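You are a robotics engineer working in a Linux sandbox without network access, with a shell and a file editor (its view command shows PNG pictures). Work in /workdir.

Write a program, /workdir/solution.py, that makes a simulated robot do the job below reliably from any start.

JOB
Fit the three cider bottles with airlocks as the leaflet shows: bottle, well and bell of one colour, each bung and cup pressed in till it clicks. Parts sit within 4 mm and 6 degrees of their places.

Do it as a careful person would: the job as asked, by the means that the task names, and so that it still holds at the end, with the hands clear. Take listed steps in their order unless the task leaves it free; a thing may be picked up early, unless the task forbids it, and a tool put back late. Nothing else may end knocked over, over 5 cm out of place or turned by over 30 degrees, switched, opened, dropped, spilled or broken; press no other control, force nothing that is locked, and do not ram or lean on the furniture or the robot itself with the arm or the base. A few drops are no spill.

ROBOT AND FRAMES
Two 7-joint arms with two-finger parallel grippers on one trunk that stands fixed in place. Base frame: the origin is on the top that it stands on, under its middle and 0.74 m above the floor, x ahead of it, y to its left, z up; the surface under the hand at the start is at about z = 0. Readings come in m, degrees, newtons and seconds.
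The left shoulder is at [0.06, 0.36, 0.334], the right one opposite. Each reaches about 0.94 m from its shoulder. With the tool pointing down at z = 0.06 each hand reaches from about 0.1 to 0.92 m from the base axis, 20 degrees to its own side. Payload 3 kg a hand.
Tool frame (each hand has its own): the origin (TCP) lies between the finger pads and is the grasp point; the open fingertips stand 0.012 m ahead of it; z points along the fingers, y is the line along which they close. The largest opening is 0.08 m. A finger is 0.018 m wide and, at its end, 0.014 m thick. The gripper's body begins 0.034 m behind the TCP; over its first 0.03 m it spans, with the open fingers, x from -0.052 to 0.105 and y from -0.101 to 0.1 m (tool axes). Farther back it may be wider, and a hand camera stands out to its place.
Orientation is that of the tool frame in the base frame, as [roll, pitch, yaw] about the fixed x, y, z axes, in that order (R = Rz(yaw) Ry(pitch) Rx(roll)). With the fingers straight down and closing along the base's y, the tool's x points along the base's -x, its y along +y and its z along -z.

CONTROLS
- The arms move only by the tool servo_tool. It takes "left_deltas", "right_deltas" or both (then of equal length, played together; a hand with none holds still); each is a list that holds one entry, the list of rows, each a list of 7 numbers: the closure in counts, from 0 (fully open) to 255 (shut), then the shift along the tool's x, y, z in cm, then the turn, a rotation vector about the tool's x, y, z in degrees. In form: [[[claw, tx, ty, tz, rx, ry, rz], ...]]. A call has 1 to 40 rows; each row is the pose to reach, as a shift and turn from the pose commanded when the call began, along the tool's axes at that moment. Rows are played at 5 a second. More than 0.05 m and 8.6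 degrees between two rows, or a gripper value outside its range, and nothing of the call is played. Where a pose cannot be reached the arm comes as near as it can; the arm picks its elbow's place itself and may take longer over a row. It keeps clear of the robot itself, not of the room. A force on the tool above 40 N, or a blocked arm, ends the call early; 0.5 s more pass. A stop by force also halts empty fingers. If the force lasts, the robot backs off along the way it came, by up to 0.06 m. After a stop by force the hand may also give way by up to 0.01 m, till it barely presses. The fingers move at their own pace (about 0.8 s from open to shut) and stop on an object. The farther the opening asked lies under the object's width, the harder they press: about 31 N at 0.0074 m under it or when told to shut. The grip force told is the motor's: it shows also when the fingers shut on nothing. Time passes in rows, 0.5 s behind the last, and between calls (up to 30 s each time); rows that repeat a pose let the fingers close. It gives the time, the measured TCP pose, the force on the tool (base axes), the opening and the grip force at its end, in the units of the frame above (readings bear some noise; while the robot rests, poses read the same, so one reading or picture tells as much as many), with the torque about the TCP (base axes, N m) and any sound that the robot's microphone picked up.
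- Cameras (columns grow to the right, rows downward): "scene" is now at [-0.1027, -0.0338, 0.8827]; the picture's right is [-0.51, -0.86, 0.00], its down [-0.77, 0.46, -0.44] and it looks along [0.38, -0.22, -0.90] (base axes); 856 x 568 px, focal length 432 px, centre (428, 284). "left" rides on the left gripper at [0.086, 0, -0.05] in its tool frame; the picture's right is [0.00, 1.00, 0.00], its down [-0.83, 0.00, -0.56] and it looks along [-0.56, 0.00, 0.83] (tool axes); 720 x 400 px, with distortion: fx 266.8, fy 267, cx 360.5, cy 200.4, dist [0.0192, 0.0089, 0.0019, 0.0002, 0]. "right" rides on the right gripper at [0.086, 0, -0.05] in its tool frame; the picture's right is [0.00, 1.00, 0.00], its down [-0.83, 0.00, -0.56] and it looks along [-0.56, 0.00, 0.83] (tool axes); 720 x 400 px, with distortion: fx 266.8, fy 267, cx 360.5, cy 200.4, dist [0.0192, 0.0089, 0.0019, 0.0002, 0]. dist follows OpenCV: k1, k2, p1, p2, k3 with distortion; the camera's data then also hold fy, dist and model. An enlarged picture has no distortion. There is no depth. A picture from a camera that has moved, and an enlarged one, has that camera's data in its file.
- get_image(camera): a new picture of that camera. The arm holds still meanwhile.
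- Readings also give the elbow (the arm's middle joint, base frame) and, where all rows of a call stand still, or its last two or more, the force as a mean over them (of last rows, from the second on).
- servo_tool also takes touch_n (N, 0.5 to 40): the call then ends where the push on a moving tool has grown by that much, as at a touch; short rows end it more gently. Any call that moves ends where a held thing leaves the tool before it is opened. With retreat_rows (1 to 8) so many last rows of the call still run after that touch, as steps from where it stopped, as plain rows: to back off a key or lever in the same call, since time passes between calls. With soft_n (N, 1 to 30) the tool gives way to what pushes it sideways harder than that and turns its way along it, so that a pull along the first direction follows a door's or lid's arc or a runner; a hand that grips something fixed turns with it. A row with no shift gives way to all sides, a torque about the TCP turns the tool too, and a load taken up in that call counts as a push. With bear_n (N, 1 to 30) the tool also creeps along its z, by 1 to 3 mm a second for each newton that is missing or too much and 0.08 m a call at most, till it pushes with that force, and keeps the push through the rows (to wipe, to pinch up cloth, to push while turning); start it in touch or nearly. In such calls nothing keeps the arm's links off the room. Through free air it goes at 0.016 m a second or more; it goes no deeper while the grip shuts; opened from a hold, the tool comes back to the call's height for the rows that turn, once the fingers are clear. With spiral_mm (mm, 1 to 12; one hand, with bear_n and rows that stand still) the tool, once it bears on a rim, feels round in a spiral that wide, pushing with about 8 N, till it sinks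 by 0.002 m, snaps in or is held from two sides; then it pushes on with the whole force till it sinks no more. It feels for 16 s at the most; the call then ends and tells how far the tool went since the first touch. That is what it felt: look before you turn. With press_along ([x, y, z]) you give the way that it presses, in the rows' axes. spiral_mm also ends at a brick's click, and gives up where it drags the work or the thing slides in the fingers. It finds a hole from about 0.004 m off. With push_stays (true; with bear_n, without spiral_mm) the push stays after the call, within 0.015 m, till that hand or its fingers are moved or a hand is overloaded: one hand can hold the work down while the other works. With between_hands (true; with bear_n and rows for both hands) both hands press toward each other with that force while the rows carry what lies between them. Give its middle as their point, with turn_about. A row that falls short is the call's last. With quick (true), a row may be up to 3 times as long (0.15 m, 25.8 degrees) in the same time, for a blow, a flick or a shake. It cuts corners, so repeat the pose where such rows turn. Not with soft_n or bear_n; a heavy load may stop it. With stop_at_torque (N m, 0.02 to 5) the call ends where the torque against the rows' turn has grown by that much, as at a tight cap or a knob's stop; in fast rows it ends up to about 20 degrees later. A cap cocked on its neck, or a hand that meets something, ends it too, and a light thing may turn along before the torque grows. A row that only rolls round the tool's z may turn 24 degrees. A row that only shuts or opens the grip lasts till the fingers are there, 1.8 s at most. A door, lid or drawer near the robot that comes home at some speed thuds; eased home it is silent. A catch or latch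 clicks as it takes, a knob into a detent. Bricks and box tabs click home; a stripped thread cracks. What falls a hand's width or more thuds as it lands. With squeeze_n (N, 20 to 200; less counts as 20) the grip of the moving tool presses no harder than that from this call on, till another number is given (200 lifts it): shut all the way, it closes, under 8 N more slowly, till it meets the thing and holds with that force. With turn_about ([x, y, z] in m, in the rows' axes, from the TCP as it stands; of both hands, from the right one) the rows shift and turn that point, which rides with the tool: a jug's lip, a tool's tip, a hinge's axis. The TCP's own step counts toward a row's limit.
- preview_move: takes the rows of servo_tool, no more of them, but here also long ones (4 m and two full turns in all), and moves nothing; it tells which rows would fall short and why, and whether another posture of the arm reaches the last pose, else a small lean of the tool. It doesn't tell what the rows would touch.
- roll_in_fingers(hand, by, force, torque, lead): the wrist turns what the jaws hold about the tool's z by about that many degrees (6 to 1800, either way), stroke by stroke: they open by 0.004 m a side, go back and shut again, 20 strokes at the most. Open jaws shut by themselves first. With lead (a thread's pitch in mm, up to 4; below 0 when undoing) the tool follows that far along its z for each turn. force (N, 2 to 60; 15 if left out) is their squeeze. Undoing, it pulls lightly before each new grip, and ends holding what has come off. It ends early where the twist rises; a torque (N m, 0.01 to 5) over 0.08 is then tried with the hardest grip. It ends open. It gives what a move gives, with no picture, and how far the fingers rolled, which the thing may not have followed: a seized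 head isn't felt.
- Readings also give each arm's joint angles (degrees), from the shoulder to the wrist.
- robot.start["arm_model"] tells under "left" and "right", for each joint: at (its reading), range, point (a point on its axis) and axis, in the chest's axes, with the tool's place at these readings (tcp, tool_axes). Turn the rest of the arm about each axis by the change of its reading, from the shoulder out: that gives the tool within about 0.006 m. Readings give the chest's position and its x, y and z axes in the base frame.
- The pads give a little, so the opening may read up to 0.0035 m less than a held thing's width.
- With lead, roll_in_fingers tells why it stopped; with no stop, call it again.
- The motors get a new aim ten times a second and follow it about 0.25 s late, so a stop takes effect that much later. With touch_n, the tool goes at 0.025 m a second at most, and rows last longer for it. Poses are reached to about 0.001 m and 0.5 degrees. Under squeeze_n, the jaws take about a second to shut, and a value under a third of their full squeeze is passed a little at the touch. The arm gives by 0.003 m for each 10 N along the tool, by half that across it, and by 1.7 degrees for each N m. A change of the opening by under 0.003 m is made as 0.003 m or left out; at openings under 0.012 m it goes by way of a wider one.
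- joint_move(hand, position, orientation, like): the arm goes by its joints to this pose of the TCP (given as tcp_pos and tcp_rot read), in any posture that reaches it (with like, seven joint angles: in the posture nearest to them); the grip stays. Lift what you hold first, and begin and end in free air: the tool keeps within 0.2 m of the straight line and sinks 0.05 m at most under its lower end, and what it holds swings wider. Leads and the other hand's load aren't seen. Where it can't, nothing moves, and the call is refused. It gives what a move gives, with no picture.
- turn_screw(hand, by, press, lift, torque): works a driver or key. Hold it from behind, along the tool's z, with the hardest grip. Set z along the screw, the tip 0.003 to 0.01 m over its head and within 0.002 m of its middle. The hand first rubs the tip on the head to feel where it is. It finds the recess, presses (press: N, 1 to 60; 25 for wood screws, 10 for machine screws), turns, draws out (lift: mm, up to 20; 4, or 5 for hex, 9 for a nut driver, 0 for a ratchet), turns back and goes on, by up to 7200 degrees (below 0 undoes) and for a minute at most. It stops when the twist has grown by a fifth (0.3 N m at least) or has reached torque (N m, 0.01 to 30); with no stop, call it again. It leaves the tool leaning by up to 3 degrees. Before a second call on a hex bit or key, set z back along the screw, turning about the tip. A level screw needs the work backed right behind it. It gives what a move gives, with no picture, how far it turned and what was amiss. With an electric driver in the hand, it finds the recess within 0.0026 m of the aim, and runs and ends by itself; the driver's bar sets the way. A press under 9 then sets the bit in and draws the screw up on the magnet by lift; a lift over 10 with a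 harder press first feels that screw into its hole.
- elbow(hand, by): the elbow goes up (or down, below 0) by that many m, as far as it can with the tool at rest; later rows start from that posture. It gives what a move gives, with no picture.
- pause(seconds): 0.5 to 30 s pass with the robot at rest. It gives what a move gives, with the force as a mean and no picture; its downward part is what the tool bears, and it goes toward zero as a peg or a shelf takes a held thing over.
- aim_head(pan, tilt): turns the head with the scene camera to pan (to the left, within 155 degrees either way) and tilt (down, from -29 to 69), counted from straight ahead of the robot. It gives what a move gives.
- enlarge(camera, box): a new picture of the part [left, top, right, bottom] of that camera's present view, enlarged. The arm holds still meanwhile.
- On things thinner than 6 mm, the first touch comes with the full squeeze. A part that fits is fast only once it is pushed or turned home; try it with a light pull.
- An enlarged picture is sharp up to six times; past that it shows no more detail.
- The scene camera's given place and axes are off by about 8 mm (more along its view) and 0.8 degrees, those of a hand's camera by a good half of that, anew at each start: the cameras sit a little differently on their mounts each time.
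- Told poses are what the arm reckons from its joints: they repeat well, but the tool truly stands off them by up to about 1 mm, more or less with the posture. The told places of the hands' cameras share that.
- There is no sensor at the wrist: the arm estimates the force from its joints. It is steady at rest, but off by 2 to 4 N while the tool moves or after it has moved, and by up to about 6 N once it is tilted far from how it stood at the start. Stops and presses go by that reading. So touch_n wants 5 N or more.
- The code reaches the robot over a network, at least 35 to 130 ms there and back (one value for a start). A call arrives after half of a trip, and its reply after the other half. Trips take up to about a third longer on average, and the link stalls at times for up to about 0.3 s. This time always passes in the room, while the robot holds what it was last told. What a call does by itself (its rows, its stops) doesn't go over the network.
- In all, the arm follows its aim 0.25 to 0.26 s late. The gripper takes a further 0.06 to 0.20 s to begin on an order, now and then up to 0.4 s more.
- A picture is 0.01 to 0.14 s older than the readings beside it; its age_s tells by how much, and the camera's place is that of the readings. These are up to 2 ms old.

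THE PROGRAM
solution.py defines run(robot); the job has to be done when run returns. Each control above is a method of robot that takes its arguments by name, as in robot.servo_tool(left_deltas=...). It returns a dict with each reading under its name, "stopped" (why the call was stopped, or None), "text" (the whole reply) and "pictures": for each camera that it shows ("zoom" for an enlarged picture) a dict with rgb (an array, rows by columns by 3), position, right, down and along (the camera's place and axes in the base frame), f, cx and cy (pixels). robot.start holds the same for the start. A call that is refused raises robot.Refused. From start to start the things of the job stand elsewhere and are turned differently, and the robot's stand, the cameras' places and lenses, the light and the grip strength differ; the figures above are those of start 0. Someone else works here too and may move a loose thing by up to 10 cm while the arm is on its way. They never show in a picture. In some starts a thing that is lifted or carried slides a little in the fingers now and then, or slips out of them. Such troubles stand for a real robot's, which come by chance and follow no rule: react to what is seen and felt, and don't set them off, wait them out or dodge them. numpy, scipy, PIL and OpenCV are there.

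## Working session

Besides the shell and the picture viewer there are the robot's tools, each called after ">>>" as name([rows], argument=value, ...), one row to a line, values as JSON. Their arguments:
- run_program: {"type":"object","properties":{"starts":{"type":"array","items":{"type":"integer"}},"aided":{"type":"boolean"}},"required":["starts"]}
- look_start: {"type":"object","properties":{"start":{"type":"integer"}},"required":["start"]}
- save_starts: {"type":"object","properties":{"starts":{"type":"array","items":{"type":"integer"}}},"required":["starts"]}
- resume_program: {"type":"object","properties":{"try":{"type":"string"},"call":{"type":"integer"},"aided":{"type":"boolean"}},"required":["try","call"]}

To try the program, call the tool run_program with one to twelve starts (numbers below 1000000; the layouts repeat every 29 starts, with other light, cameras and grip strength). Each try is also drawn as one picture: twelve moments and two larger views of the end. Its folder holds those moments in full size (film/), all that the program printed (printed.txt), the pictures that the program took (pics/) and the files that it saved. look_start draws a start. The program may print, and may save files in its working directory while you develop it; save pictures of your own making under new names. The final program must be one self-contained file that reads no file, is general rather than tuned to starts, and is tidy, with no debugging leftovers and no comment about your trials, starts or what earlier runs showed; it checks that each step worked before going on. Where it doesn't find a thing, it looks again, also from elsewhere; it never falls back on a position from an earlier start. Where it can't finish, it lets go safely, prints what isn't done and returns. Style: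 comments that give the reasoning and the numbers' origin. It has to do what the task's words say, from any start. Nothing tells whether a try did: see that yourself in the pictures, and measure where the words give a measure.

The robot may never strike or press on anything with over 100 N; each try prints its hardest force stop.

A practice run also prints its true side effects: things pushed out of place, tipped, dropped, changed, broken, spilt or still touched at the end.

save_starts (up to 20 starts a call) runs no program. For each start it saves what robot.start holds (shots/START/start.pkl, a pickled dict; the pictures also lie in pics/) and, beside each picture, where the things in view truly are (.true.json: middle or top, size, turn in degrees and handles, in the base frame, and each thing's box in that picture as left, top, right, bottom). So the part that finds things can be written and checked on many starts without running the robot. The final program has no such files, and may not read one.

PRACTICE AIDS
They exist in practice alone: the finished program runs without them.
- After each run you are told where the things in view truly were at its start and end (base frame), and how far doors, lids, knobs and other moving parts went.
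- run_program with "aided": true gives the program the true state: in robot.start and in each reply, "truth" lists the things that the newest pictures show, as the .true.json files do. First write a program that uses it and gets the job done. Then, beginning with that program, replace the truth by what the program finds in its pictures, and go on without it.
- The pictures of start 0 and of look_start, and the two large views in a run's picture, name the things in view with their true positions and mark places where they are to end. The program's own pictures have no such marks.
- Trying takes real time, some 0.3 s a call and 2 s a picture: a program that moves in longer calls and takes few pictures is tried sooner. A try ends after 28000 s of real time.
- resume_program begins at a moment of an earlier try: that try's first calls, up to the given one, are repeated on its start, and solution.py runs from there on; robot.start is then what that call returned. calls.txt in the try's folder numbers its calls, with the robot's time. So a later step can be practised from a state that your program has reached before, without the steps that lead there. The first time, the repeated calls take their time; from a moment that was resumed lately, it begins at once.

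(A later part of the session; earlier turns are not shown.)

>>> run_program(starts=[324,327,332,334,342,349,359,344], aided=true)

```text
start 324: the program ran to its end; ended at 774 s after 611 calls; force stops 0; side effects: none; picture: runs/035_start324/film.png
truly, at the start (base frame, m): green cider bottle middle [0.165, 0.045, 0.084], turned 23.0 degrees; green airlock bell middle [0.432, -0.464, 0.028], turned 89.0 degrees; yellow cider bottle middle [0.409, 0.005, 0.084], turned 179.0 degrees; yellow airlock bell middle [0.294, -0.513, 0.043], turned -7.0 degrees; red cider bottle middle [0.429, 0.134, 0.084], turned 31.0 degrees; red airlock bell middle [0.466, -0.668, 0.043], turned -38.0 degrees; rubber bung middle [0.35, -0.365, 0.013], turned 71.0 degrees; rubber bung middle [0.257, -0.245, 0.032], turned 41.0 degrees; airlock cup middle [0.461, -0.54, 0.034], turned 63.0 degrees; rubber bung middle [0.43, -0.366, 0.016], turned 166.0 degrees; leaflet middle [0.62, -0.197, 0.133], turned -80.0 degrees; airlock board middle [0.357, -0.605, 0.016], turned -84.0 degrees
truly, at the end (base frame, m): green cider bottle middle [0.27, -0.15, 0.1], turned -1.0 degrees; green airlock bell middle [0.27, -0.151, 0.255], turned 134.0 degrees; yellow cider bottle middle [0.269, -0.251, 0.1], turned 177.0 degrees; yellow airlock bell middle [0.269, -0.251, 0.255], turned 38.0 degrees; red cider bottle middle [0.27, -0.35, 0.1], turned 36.0 degrees; red airlock bell middle [0.269, -0.349, 0.255], turned -18.0 degrees; rubber bung middle [0.27, -0.35, 0.185], turned -112.0 degrees; airlock cup middle [0.269, -0.251, 0.225], turned -30.0 degrees; rubber bung middle [0.269, -0.251, 0.185], turned 71.0 degrees; airlock cup middle [0.27, -0.15, 0.225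], turned 124.0 degrees; rubber bung middle [0.27, -0.15, 0.185], turned -157.0 degrees; airlock cup middle [0.27, -0.349, 0.225], turned -53.0 degrees
All three bottles are fitted with their airlocks.

start 327: the program ran to its end; ended at 1247 s after 856 calls; force stops 0; side effects: none; picture: runs/035_start327/film.png
truly, at the start (base frame, m): green cider bottle middle [0.222, 0.256, 0.084], turned 172.0 degrees; green airlock bell middle [0.382, -0.469, 0.043], turned 37.0 degrees; yellow cider bottle middle [0.13, 0.055, 0.084], turned 98.0 degrees; yellow airlock bell middle [0.254, -0.283, 0.028], turned 117.0 degrees; red cider bottle middle [0.121, -0.115, 0.084], turned -108.0 degrees; rubber bung middle [0.414, -0.107, 0.016], turned -54.0 degrees; airlock cup middle [0.178, -0.27, 0.019], turned -110.0 degrees; rubber bung middle [0.331, -0.569, 0.016], turned -85.0 degrees; airlock cup middle [0.258, -0.462, 0.034], turned -116.0 degrees; rubber bung middle [0.377, -0.255, 0.016], turned 170.0 degrees; airlock cup middle [0.382, -0.174, 0.019], turned 22.0 degrees; leaflet middle [0.571, -0.063, 0.133], turned -87.0 degrees; airlock board middle [0.32, -0.415, 0.016], turned -90.0 degrees
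truly, at the end (base frame, m): green cider bottle middle [0.269, -0.001, 0.1], turned -178.0 degrees; green airlock bell middle [0.269, -0.001, 0.255], turned 104.0 degrees; yellow cider bottle middle [0.27, -0.101, 0.1], turned 108.0 degrees; yellow airlock bell middle [0.271, -0.1, 0.255], turned 167.0 degrees; red cider bottle middle [0.269, -0.199, 0.1], turned -112.0 degrees; red airlock bell middle [0.27, -0.2, 0.255], turned 53.0 degrees; rubber bung middle [0.269, -0.001, 0.185], turned -23.0 degrees; airlock cup middle [0.27, -0.199, 0.225], turned 9.0 degrees; rubber bung middle [0.27, -0.101, 0.185], turned 22.0 degrees; airlock cup middle [0.27, -0.1, 0.225], turned -31.0 degrees; rubber bung middle [0.269, -0.199, 0.185], turned -113.0 degrees; airlock cup middle [0.269, -0.001, 0.225], turned 83.0 degrees
Trying anew: the green bottle lies otherwise than planned for.
Trying anew: the bung is no longer where it was.
Trying anew: the yellow bell is no longer where it was.
All three bottles are fitted with their airlocks.

start 332: the program ran to its end; ended at 2358 s after 2111 calls; force stops 0; side effects: none; picture: runs/035_start332/film.png
truly, at the start (base frame, m): green cider bottle middle [0.262, 0.41, 0.084], turned 117.0 degrees; yellow cider bottle middle [0.416, 0.091, 0.084], turned 158.0 degrees; yellow airlock bell middle [0.21, -0.188, 0.018], turned 140.0 degrees; red cider bottle middle [0.408, 0.316, 0.084], turned 38.0 degrees; red airlock bell middle [0.166, -0.288, 0.028], turned -55.0 degrees; rubber bung middle [0.364, -0.311, 0.03], turned -114.0 degrees; airlock cup middle [0.456, -0.006, 0.019], turned -23.0 degrees; rubber bung middle [0.17, -0.054, 0.016], turned -58.0 degrees; airlock cup middle [0.462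, -0.122, 0.019], turned -95.0 degrees; rubber bung middle [0.473, -0.309, 0.016], turned -72.0 degrees; airlock cup middle [0.406, -0.131, 0.019], turned -167.0 degrees; leaflet middle [0.588, 0.05, 0.133], turned -86.0 degrees; airlock board middle [0.335, -0.331, 0.016], turned -91.0 degrees
truly, at the end (base frame, m): green cider bottle middle [0.269, 0.1, 0.1], turned 123.0 degrees; green airlock bell middle [0.269, 0.098, 0.255], turned -64.0 degrees; yellow cider bottle middle [0.271, 0.0, 0.1], turned 158.0 degrees; red cider bottle middle [0.269, -0.1, 0.1], turned -28.0 degrees; red airlock bell middle [0.268, -0.099, 0.255], turned -106.0 degrees; rubber bung middle [0.269, 0.1, 0.185], turned -53.0 degrees; airlock cup middle [0.269, -0.1, 0.225], turned -45.0 degrees; rubber bung middle [0.269, -0.1, 0.185], turned -82.0 degrees; airlock cup middle [0.269, 0.099, 0.225], turned 72.0 degrees; rubber bung middle [0.271, 0.0, 0.185], turned -23.0 degrees; airlock cup middle [0.271, 0.0, 0.225], turned 148.0 degrees
Trying anew: the bung does not find its hole.
Trying anew: the yellow bell has slipped from the fingers.
Trying anew: a bell is not to be found.
Trying anew: a bell is not to be found.
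Trying anew: a bell is not to be found.
Trying anew: a bell is not to be found.
Trying anew: a bell is not to be found.
Not done: bell at the yellow well.

start 334: the program ran to its end; ended at 1040 s after 782 calls; force stops 0; side effects: none; picture: runs/035_start334/film.png
truly, at the start (base frame, m): green cider bottle middle [0.291, 0.538, 0.084], turned -176.0 degrees; green airlock bell middle [0.294, -0.3, 0.028], turned -23.0 degrees; yellow cider bottle middle [0.268, 0.387, 0.084], turned 30.0 degrees; yellow airlock bell middle [0.175, 0.177, 0.028], turned 173.0 degrees; red cider bottle middle [0.418, 0.152, 0.084], turned -154.0 degrees; red airlock bell middle [0.364, 0.011, 0.028], turned 90.0 degrees; rubber bung middle [0.473, -0.122, 0.016], turned 38.0 degrees; airlock cup middle [0.156, 0.002, 0.019], turned -135.0 degrees; rubber bung middle [0.276, 0.048, 0.032], turned -149.0 degrees; airlock cup middle [0.44, -0.307, 0.019], turned 134.0 degrees; rubber bung middle [0.179, -0.2, 0.016], turned 101.0 degrees; airlock cup middle [0.495, -0.236, 0.019], turned -79.0 degrees; leaflet middle [0.6, 0.207, 0.133], turned -92.0 degrees; airlock board middle [0.32, -0.165, 0.016], turned -90.0 degrees
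truly, at the end (base frame, m): green cider bottle middle [0.269, 0.25, 0.1], turned 138.0 degrees; green airlock bell middle [0.269, 0.25, 0.255], turned -73.0 degrees; yellow cider bottle middle [0.269, 0.15, 0.1], turned 23.0 degrees; yellow airlock bell middle [0.268, 0.151, 0.255], turned -167.0 degrees; red cider bottle middle [0.27, 0.051, 0.1], turned -174.0 degrees; red airlock bell middle [0.271, 0.051, 0.255], turned 124.0 degrees; rubber bung middle [0.27, 0.051, 0.185], turned 128.0 degrees; airlock cup middle [0.269, 0.25, 0.225], turned 95.0 degrees; rubber bung middle [0.269, 0.25, 0.185], turned 38.0 degrees; airlock cup middle [0.269, 0.151, 0.225], turned -47.0 degrees; rubber bung middle [0.269, 0.15, 0.185], turned 68.0 degrees; airlock cup middle [0.27, 0.051, 0.225], turned -15.0 degrees
Trying anew: the bung is no longer where it was.
Trying anew: the bung does not find its hole.
Trying anew: the cup has slipped from the fingers.
Trying anew: the cup lies otherwise than planned for.
All three bottles are fitted with their airlocks.

start 342: the program ran to its end; ended at 810 s after 652 calls; force stops 0; side effects: none; picture: runs/035_start342/film.png
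truly, at the start (base frame, m): green cider bottle middle [0.408, 0.25, 0.084], turned -18.0 degrees; green airlock bell middle [0.264, -0.121, 0.043], turned -150.0 degrees; yellow cider bottle middle [0.265, 0.403, 0.084], turned -28.0 degrees; yellow airlock bell middle [0.467, -0.213, 0.028], turned 90.0 degrees; red airlock bell middle [0.165, 0.041, 0.028], turned 129.0 degrees; rubber bung middle [0.384, 0.08, 0.016], turned -174.0 degrees; airlock cup middle [0.348, -0.337, 0.019], turned 137.0 degrees; rubber bung middle [0.156, -0.091, 0.016], turned -118.0 degrees; airlock cup middle [0.413, -0.004, 0.019], turned -41.0 degrees; rubber bung middle [0.375, -0.154, 0.031], turned -170.0 degrees; airlock cup middle [0.21, -0.322, 0.019], turned -134.0 degrees; leaflet middle [0.616, 0.168, 0.133], turned -99.0 degrees; airlock board middle [0.317, -0.179, 0.016], turned -89.0 degrees
truly, at the end (base frame, m): green cider bottle middle [0.269, 0.249, 0.1], turned -8.0 degrees; green airlock bell middle [0.27, 0.248, 0.255], turned 139.0 degrees; yellow cider bottle middle [0.271, 0.151, 0.1], turned -67.0 degrees; yellow airlock bell middle [0.27, 0.152, 0.255], turned 149.0 degrees; red cider bottle middle [0.271, 0.051, 0.1], turned 134.0 degrees; red airlock bell middle [0.272, 0.05, 0.255], turned 64.0 degrees; rubber bung middle [0.269, 0.249, 0.185], turned 128.0 degrees; airlock cup middle [0.271, 0.151, 0.225], turned -45.0 degrees; rubber bung middle [0.271, 0.151, 0.185], turned -158.0 degrees; airlock cup middle [0.271, 0.051, 0.225], turned -30.0 degrees; rubber bung middle [0.271, 0.051, 0.185], turned 180.0 degrees; airlock cup middle [0.27, 0.248, 0.225], turned 67.0 degrees
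All three bottles are fitted with their airlocks.

start 349: the program ran to its end; ended at 844 s after 505 calls; force stops 0; side effects: none; picture: runs/035_start349/film.png
truly, at the start (base frame, m): green cider bottle middle [0.253, 0.358, 0.084], turned -2.0 degrees; green airlock bell middle [0.403, -0.113, 0.028], turned 174.0 degrees; yellow cider bottle middle [0.401, 0.441, 0.084], turned -63.0 degrees; yellow airlock bell middle [0.265, -0.06, 0.044], turned 130.0 degrees; red cider bottle middle [0.138, 0.183, 0.084], turned 158.0 degrees; red airlock bell middle [0.177, -0.172, 0.028], turned 123.0 degrees; rubber bung middle [0.38, -0.429, 0.016], turned 34.0 degrees; airlock cup middle [0.407, 0.157, 0.019], turned -153.0 degrees; rubber bung middle [0.34, 0.01, 0.016], turned -51.0 degrees; airlock cup middle [0.145, -0.087, 0.019], turned 111.0 degrees; rubber bung middle [0.174, -0.336, 0.016], turned -19.0 degrees; airlock cup middle [0.163, -0.267, 0.019], turned -106.0 degrees; leaflet middle [0.602, 0.102, 0.133], turned -101.0 degrees
truly, at the end (base frame, m): green cider bottle middle [0.269, 0.15, 0.1], turned -3.0 degrees; green airlock bell middle [0.403, -0.113, 0.028], turned 174.0 degrees; yellow cider bottle middle [0.27, 0.05, 0.1], turned -98.0 degrees; red cider bottle middle [0.27, -0.049, 0.1], turned 178.0 degrees; red airlock bell middle [0.098, -0.202, 0.018], turned 106.0 degrees; rubber bung middle [0.269, 0.15, 0.185], turned 97.0 degrees; airlock cup middle [0.28, 0.325, 0.019], turned -90.0 degrees; rubber bung middle [0.271, 0.05, 0.185], turned -39.0 degrees; airlock cup middle [0.399, 0.279, 0.019], turned -130.0 degrees; rubber bung middle [0.152, -0.411, 0.014], turned -7.0 degrees; airlock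 cup middle [0.268, -0.444, 0.019], turned -50.0 degrees
Trying anew: no way is found to take a bung.
Trying anew: no way is found to take a bung.
Trying anew: no way is found to take a bung.
Trying anew: no way is found to take a bung.
Trying anew: no way is found to take a bung.
Trying anew: no way is found to take a bung.
Not done: bung at the red well, cup at the green well, cup at the yellow well, cup at the red well, bell at the green well, bell at the yellow well, bell at the red well.

start 359: the program ran to its end; ended at 1102 s after 798 calls; force stops 0; side effects: none; picture: runs/035_start359/film.png
truly, at the start (base frame, m): green cider bottle middle [0.311, 0.198, 0.084], turned 45.0 degrees; green airlock bell middle [0.282, -0.496, 0.043], turned -60.0 degrees; yellow cider bottle middle [0.223, 0.329, 0.084], turned -90.0 degrees; yellow airlock bell middle [0.431, -0.043, 0.028], turned 101.0 degrees; red cider bottle middle [0.111, 0.067, 0.084], turned -99.0 degrees; red airlock bell middle [0.17, -0.157, 0.028], turned -178.0 degrees; rubber bung middle [0.317, -0.235, 0.014], turned 0.0 degrees; airlock cup middle [0.47, -0.479, 0.019], turned 66.0 degrees; rubber bung middle [0.343, -0.063, 0.016], turned -46.0 degrees; airlock cup middle [0.23, -0.105, 0.035], turned 12.0 degrees; rubber bung middle [0.184, -0.354, 0.014], turned 8.0 degrees; airlock cup middle [0.25, -0.229, 0.019], turned 82.0 degrees; leaflet middle [0.611, -0.089, 0.133], turned -79.0 degrees; airlock board middle [0.323, -0.386, 0.016], turned -86.0 degrees
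truly, at the end (base frame, m): green cider bottle middle [0.269, 0.049, 0.1], turned 44.0 degrees; green airlock bell middle [0.269, 0.049, 0.255], turned -36.0 degrees; yellow cider bottle middle [0.269, -0.05, 0.1], turned -79.0 degrees; yellow airlock bell middle [0.269, -0.05, 0.255], turned 158.0 degrees; red cider bottle middle [0.269, -0.15, 0.1], turned -59.0 degrees; red airlock bell middle [0.267, -0.149, 0.255], turned -177.0 degrees; rubber bung middle [0.269, 0.049, 0.185], turned 8.0 degrees; airlock cup middle [0.269, -0.05, 0.225], turned -64.0 degrees; rubber bung middle [0.269, -0.15, 0.185], turned -23.0 degrees; airlock cup middle [0.268, -0.15, 0.225], turned -79.0 degrees; rubber bung middle [0.269, -0.05, 0.185], turned 111.0 degrees; airlock cup middle [0.27, 0.049, 0.225], turned -112.0 degrees
Trying anew: the green bell is no longer where it was.
All three bottles are fitted with their airlocks.

start 344: the program ran to its end; ended at 930 s after 739 calls; force stops 0; side effects: none; picture: runs/035_start344/film.png
truly, at the start (base frame, m): green cider bottle middle [0.394, 0.268, 0.084], turned -135.0 degrees; green airlock bell middle [0.488, -0.231, 0.028], turned -115.0 degrees; yellow cider bottle middle [0.402, 0.158, 0.084], turned -180.0 degrees; yellow airlock bell middle [0.489, -0.143, 0.028], turned -96.0 degrees; red cider bottle middle [0.426, 0.445, 0.084], turned 39.0 degrees; red airlock bell middle [0.228, 0.084, 0.044], turned -4.0 degrees; rubber bung middle [0.313, -0.296, 0.016], turned -26.0 degrees; airlock cup middle [0.284, -0.146, 0.034], turned 168.0 degrees; rubber bung middle [0.373, -0.197, 0.031], turned 164.0 degrees; airlock cup middle [0.468, 0.052, 0.019], turned -171.0 degrees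; rubber bung middle [0.178, -0.163, 0.016], turned 96.0 degrees; airlock cup middle [0.138, -0.107, 0.02], turned -30.0 degrees; leaflet middle [0.586, 0.148, 0.133], turned -93.0 degrees; airlock board middle [0.32, -0.165, 0.016], turned -90.0 degrees
truly, at the end (base frame, m): green cider bottle middle [0.269, 0.251, 0.1], turned -145.0 degrees; green airlock bell middle [0.272, 0.25, 0.256], turned -114.0 degrees; yellow cider bottle middle [0.271, 0.149, 0.1], turned -175.0 degrees; yellow airlock bell middle [0.272, 0.149, 0.255], turned -27.0 degrees; red cider bottle middle [0.27, 0.049, 0.1], turned -26.0 degrees; red airlock bell middle [0.269, 0.05, 0.255], turned 55.0 degrees; rubber bung middle [0.27, 0.251, 0.185], turned -142.0 degrees; airlock cup middle [0.271, 0.15, 0.225], turned 43.0 degrees; rubber bung middle [0.27, 0.049, 0.185], turned -173.0 degrees; airlock cup middle [0.27, 0.049, 0.225], turned 69.0 degrees; rubber bung middle [0.271, 0.149, 0.185], turned 68.0 degrees; airlock cup middle [0.27, 0.251, 0.225], turned -88.0 degrees
Trying anew: the cup has slipped from the fingers.
All three bottles are fitted with their airlocks.
```

```bash
cd /workdir; for s in 349 332 344 334; do echo == $s; grep "MOVE\|TROUBLE\|heard: thud\|enter False" runs/035_start$s/dev.txt | cut -c1-175 | uniq | grep -v "MOVE.* bottle at.*cost [01]\.\|not to be found" | head -24 ; done
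```

```text
== 349
[65] MOVE yellow bell at [ 0.263 -0.06   0.044] tilt 0 -> [0.251 0.552 0.057] left cost 1.3 slant 30 h 54.0 cpu 51
[110] MOVE cup at [ 0.143 -0.087  0.019] tilt 90 -> [0.406 0.276 0.022] left cost 2.0 slant -75 h 45.0 cpu 60
[146] MOVE cup at [ 0.161 -0.267  0.019] tilt 90 -> [ 0.287 -0.436  0.022] left cost 7.9 slant -60 h 59.0 cpu 73
[298] MOVE bung at [ 0.378 -0.43   0.016] tilt 0 -> green right cost 0.6 slant 15 h 26.5 cpu 107
[336] MOVE bung at [0.339 0.01  0.016] tilt 0 -> yellow right cost 1.8 slant -30 h 30.0 cpu 111
[388] MOVE cup PUSHES bung by [ 0.015 -0.117  0.   ] at [0.405 0.157 0.019] tilt 90 -> [ 0.176 -0.279  0.085] right cost 6.4 slant -105 h 1.7 cpu 149
TROUBLE no way is found to take a bung [ 0.1497 -0.4116  0.0119]
TROUBLE no way is found to take a bung [ 0.1499 -0.4124  0.0155]
TROUBLE no way is found to take a bung [ 0.15   -0.4122  0.0123]
TROUBLE no way is found to take a bung [ 0.1502 -0.4118  0.0153]
TROUBLE no way is found to take a bung [ 0.1511 -0.4121  0.0155]
TROUBLE no way is found to take a bung [ 0.1498 -0.4119  0.0153]
== 332
[62] MOVE yellow bell at [ 0.211 -0.19   0.018] tilt 77 -> [0.449 0.515 0.023] left cost 2.6 slant -75 h 51.5 cpu 53
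[109] MOVE bung at [ 0.364 -0.313  0.03 ] tilt 90 -> [ 0.493 -0.506  0.032] right cost 4.5 slant 135 h 1.5 cpu 77
[258] MOVE bung at [ 0.473 -0.311  0.016] tilt 0 -> yellow right cost 0.8 slant 0 h 26.5 cpu 92
[302] MOVE bung at [ 0.17  -0.056  0.016] tilt 0 -> red left cost 2.0 slant 0 h 26.5 cpu 95
[362] MOVE bung at [ 0.483 -0.506  0.018] tilt 87 -> green right cost 3.3 slant -60 h 26.5 cpu 100
[422] t=549 enter False short [ 5.7 -3.4 14.8] F [ 2.8 -0.7  0.3]
[442] t=582 enter False short [-3.  -4.5 13.6] F [ 2.5 -1.7  1. ]
[462] t=614 enter False short [ 5.1 -1.9 13.9] F [ 1.2 -0.7  3.8]
TROUBLE the bung does not find its hole None
TROUBLE no way is found for the right arm None
[478] MOVE bung at [0.321 0.279 0.015] tilt 90 -> green left cost 2.4 slant -60 h 26.5 cpu 105
[530] t=713 enter False short [-2.1 -5.4 13.9] F [ 0.7 -1.7  1.8]
[556] MOVE cup at [ 0.404 -0.133  0.019] tilt 90 -> yellow left cost 2.6 slant -60 h 66.0 cpu 113
[592] MOVE cup at [ 0.456 -0.006  0.019] tilt 90 -> red right cost 2.5 slant 105 h 59.0 cpu 119
[642] MOVE cup at [ 0.461 -0.123  0.019] tilt 90 -> green left cost 4.8 slant -90 h 45.0 cpu 124
[694] MOVE yellow bell at [0.42  0.495 0.018] tilt 77 -> yellow left cost 1.0 slant -30 h 54.0 cpu 129
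TROUBLE the yellow bell has slipped from the fingers [0.454  0.4287 0.132 ]
TROUBLE the yellow bell does not sit on its seat [0.2736 0.0011 0.255 ]
[942] MOVE red bell at [ 0.166 -0.29   0.028] tilt 0 -> red right cost 4.9 slant 60 h 54.0 cpu 147
[987] MOVE green bell at [ 0.201 -0.496  0.024] tilt 128 -> green right cost 4.7 slant -75 h 38.0 cpu 151
TROUBLE the yellow bell does not sit on its seat [0.2736 0.0011 0.255 ]
TROUBLE the yellow bell does not sit on its seat [0.2736 0.0011 0.255 ]
TROUBLE the yellow bell does not sit on its seat [0.2736 0.0011 0.255 ]
TROUBLE the yellow bell does not sit on its seat [0.2736 0.0011 0.255 ]
== 344
[83] MOVE red bell at [0.228 0.082 0.044] tilt 0 -> [0.261 0.54  0.057] left cost 0.8 slant 30 h 54.0 cpu 55
[114] MOVE cup at [ 0.284 -0.148  0.034] tilt 90 -> [0.153 0.625 0.027] left cost 5.8 slant -75 h 54.8 cpu 64
[190] MOVE cup at [0.468 0.051 0.019] tilt 90 -> [ 0.473 -0.365  0.026] right cost 7.1 slant -52 h 55.9 cpu 87
[342] MOVE bung at [ 0.373 -0.199  0.031] tilt 0 -> red left cost 0.7 slant 0 h 26.5 cpu 105
[377] MOVE bung at [ 0.178 -0.165  0.016] tilt 0 -> yellow left cost 0.8 slant 15 h 26.5 cpu 109
[413] MOVE bung at [ 0.313 -0.298  0.016] tilt 0 -> green left cost 1.5 slant 30 h 26.5 cpu 113
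[455] MOVE cup at [0.157 0.608 0.019] tilt 90 -> yellow left cost 1.0 slant -45 h 52.0 cpu 117
[493] MOVE cup at [ 0.137 -0.107  0.021] tilt 63 -> green left cost 1.1 slant -60 h 52.0 cpu 120
[529] MOVE cup at [ 0.459 -0.35   0.019] tilt 90 -> red right cost 1.2 slant -45 h 52.0 cpu 124
[553] joint_move ['heard: thud', 'stopped (right hand): the held thing left the tool']
TROUBLE the cup has slipped from the fingers [ 0.4261 -0.3523  0.1888]
[561] MOVE cup at [ 0.421 -0.267  0.034] tilt 90 -> red right cost 1.4 slant -75 h 59.0 cpu 131
[601] MOVE yellow bell at [ 0.49  -0.145  0.028] tilt 0 -> yellow right cost 0.5 slant 0 h 51.5 cpu 135
[644] MOVE green bell at [ 0.487 -0.232  0.028] tilt 0 -> green right cost 0.9 slant -15 h 54.0 cpu 139
[684] MOVE red bell at [0.257 0.537 0.028] tilt 0 -> red left cost 1.1 slant 30 h 54.0 cpu 143
== 334
[65] MOVE bung at [0.277 0.048 0.032] tilt 0 -> [0.48  0.55  0.045] left cost 7.3 slant 0 h 41.7 cpu 54
[228] MOVE bung at [ 0.474 -0.122  0.016] tilt 0 -> red left cost 0.7 slant 0 h 26.5 cpu 73
[264] MOVE bung at [0.48  0.551 0.016] tilt 0 -> green left cost 0.8 slant 30 h 26.5 cpu 77
TROUBLE the bung is no longer where it was [0.4802 0.5514 0.0161]
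[286] MOVE bung at [ 0.179 -0.2    0.016] tilt 0 -> yellow left cost 1.0 slant 15 h 26.5 cpu 81
[329] MOVE bung at [0.534 0.54  0.015] tilt 90 -> green left cost 2.3 slant 90 h 26.5 cpu 84
[368] t=477 enter False short [ 6.2 -2.6 17.1] F [-1.3  4.4 -6.8]
[388] t=512 enter False short [ 5.6 -2.3 17.1] F [-2.3  2.4 -6.9]
[406] t=543 enter False short [ 5.7 -1.7 16.8] F [-0.8  3.  -7. ]
TROUBLE the bung does not find its hole None
TROUBLE no way is found for the left arm None
[422] MOVE bung at [0.345 0.417 0.015] tilt 90 -> green left cost 1.9 slant -45 h 26.5 cpu 88
[467] MOVE cup at [ 0.441 -0.308  0.019] tilt 90 -> yellow right cost 1.2 slant -45 h 52.0 cpu 92
[509] MOVE cup at [ 0.496 -0.235  0.02 ] tilt 90 -> red right cost 1.4 slant -60 h 52.0 cpu 96
[547] MOVE cup at [0.156 0.003 0.019] tilt 90 -> green left cost 4.5 slant -90 h 52.0 cpu 101
[590] joint_move ['heard: thud', 'stopped (left hand): the held thing left the tool']
TROUBLE the cup has slipped from the fingers [0.3338 0.404  0.3101]
[600] MOVE cup at [0.457 0.288 0.02 ] tilt 63 -> green left cost 1.0 slant 75 h 52.0 cpu 108
TROUBLE the cup lies otherwise than planned for None
[606] MOVE cup at [0.437 0.271 0.02 ] tilt 63 -> green left cost 1.1 slant -30 h 59.0 cpu 109
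[643] MOVE red bell at [0.364 0.011 0.028] tilt 0 -> red left cost 1.2 slant -30 h 54.0 cpu 114
[681] MOVE green bell at [ 0.295 -0.3    0.028] tilt 0 -> green left cost 1.3 slant 30 h 54.0 cpu 119
[716] MOVE yellow bell at [0.175 0.177 0.028] tilt 0 -> yellow right cost 4.4 slant 0 h 51.5 cpu 123
```

```bash
cd /workdir; ls; wc -l src/* tmp/src/* 2>/dev/null; ls runs | tail -20; cat build.sh
```

```text
build.sh
pics
runs
shots
solution.py
src
start0
tmp
    58 src/a_head.py
    66 src/b_kin.py
   278 src/c_things.py
   189 src/d_grasp.py
   248 src/d_plan.py
    24 src/dev_drop.py
    61 src/dev_main.py
    29 src/dev_rec.py
     8 src/dev_snap.py
   494 src/e_search.py
   268 src/e_vision.py
   202 src/f_robot.py
   638 src/g_job.py
    16 src/p1.py
    33 src/p10.py
    13 src/p11.py
    13 src/p12.py
    17 src/p13.py
    40 src/p2.py
    70 src/p3.py
     7 src/p4.py
    20 src/p5.py
    17 src/p6.py
    20 src/p7.py
    22 src/p8.py
    32 src/p9.py
    62 src/probe_util.py
  2945 total
030_start344
031_start318
032_start324
032_start326
032_start327
032_start332
032_start334
032_start335
032_start347
032_start373
033_start334
034_start324
035_start324
035_start327
035_start332
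035_start334
035_start342
035_start344
035_start349
035_start359
#!/bin/sh
cd /workdir
cat src/a_head.py src/b_kin.py src/c_things.py src/d_plan.py src/d_grasp.py src/e_vision.py src/e_search.py src/f_robot.py src/g_job.py > tmp/kin.py
cat tmp/kin.py src/dev_rec.py src/dev_snap.py > solution.py
for m in "$@"; do cat src/$m.py >> solution.py; done
```

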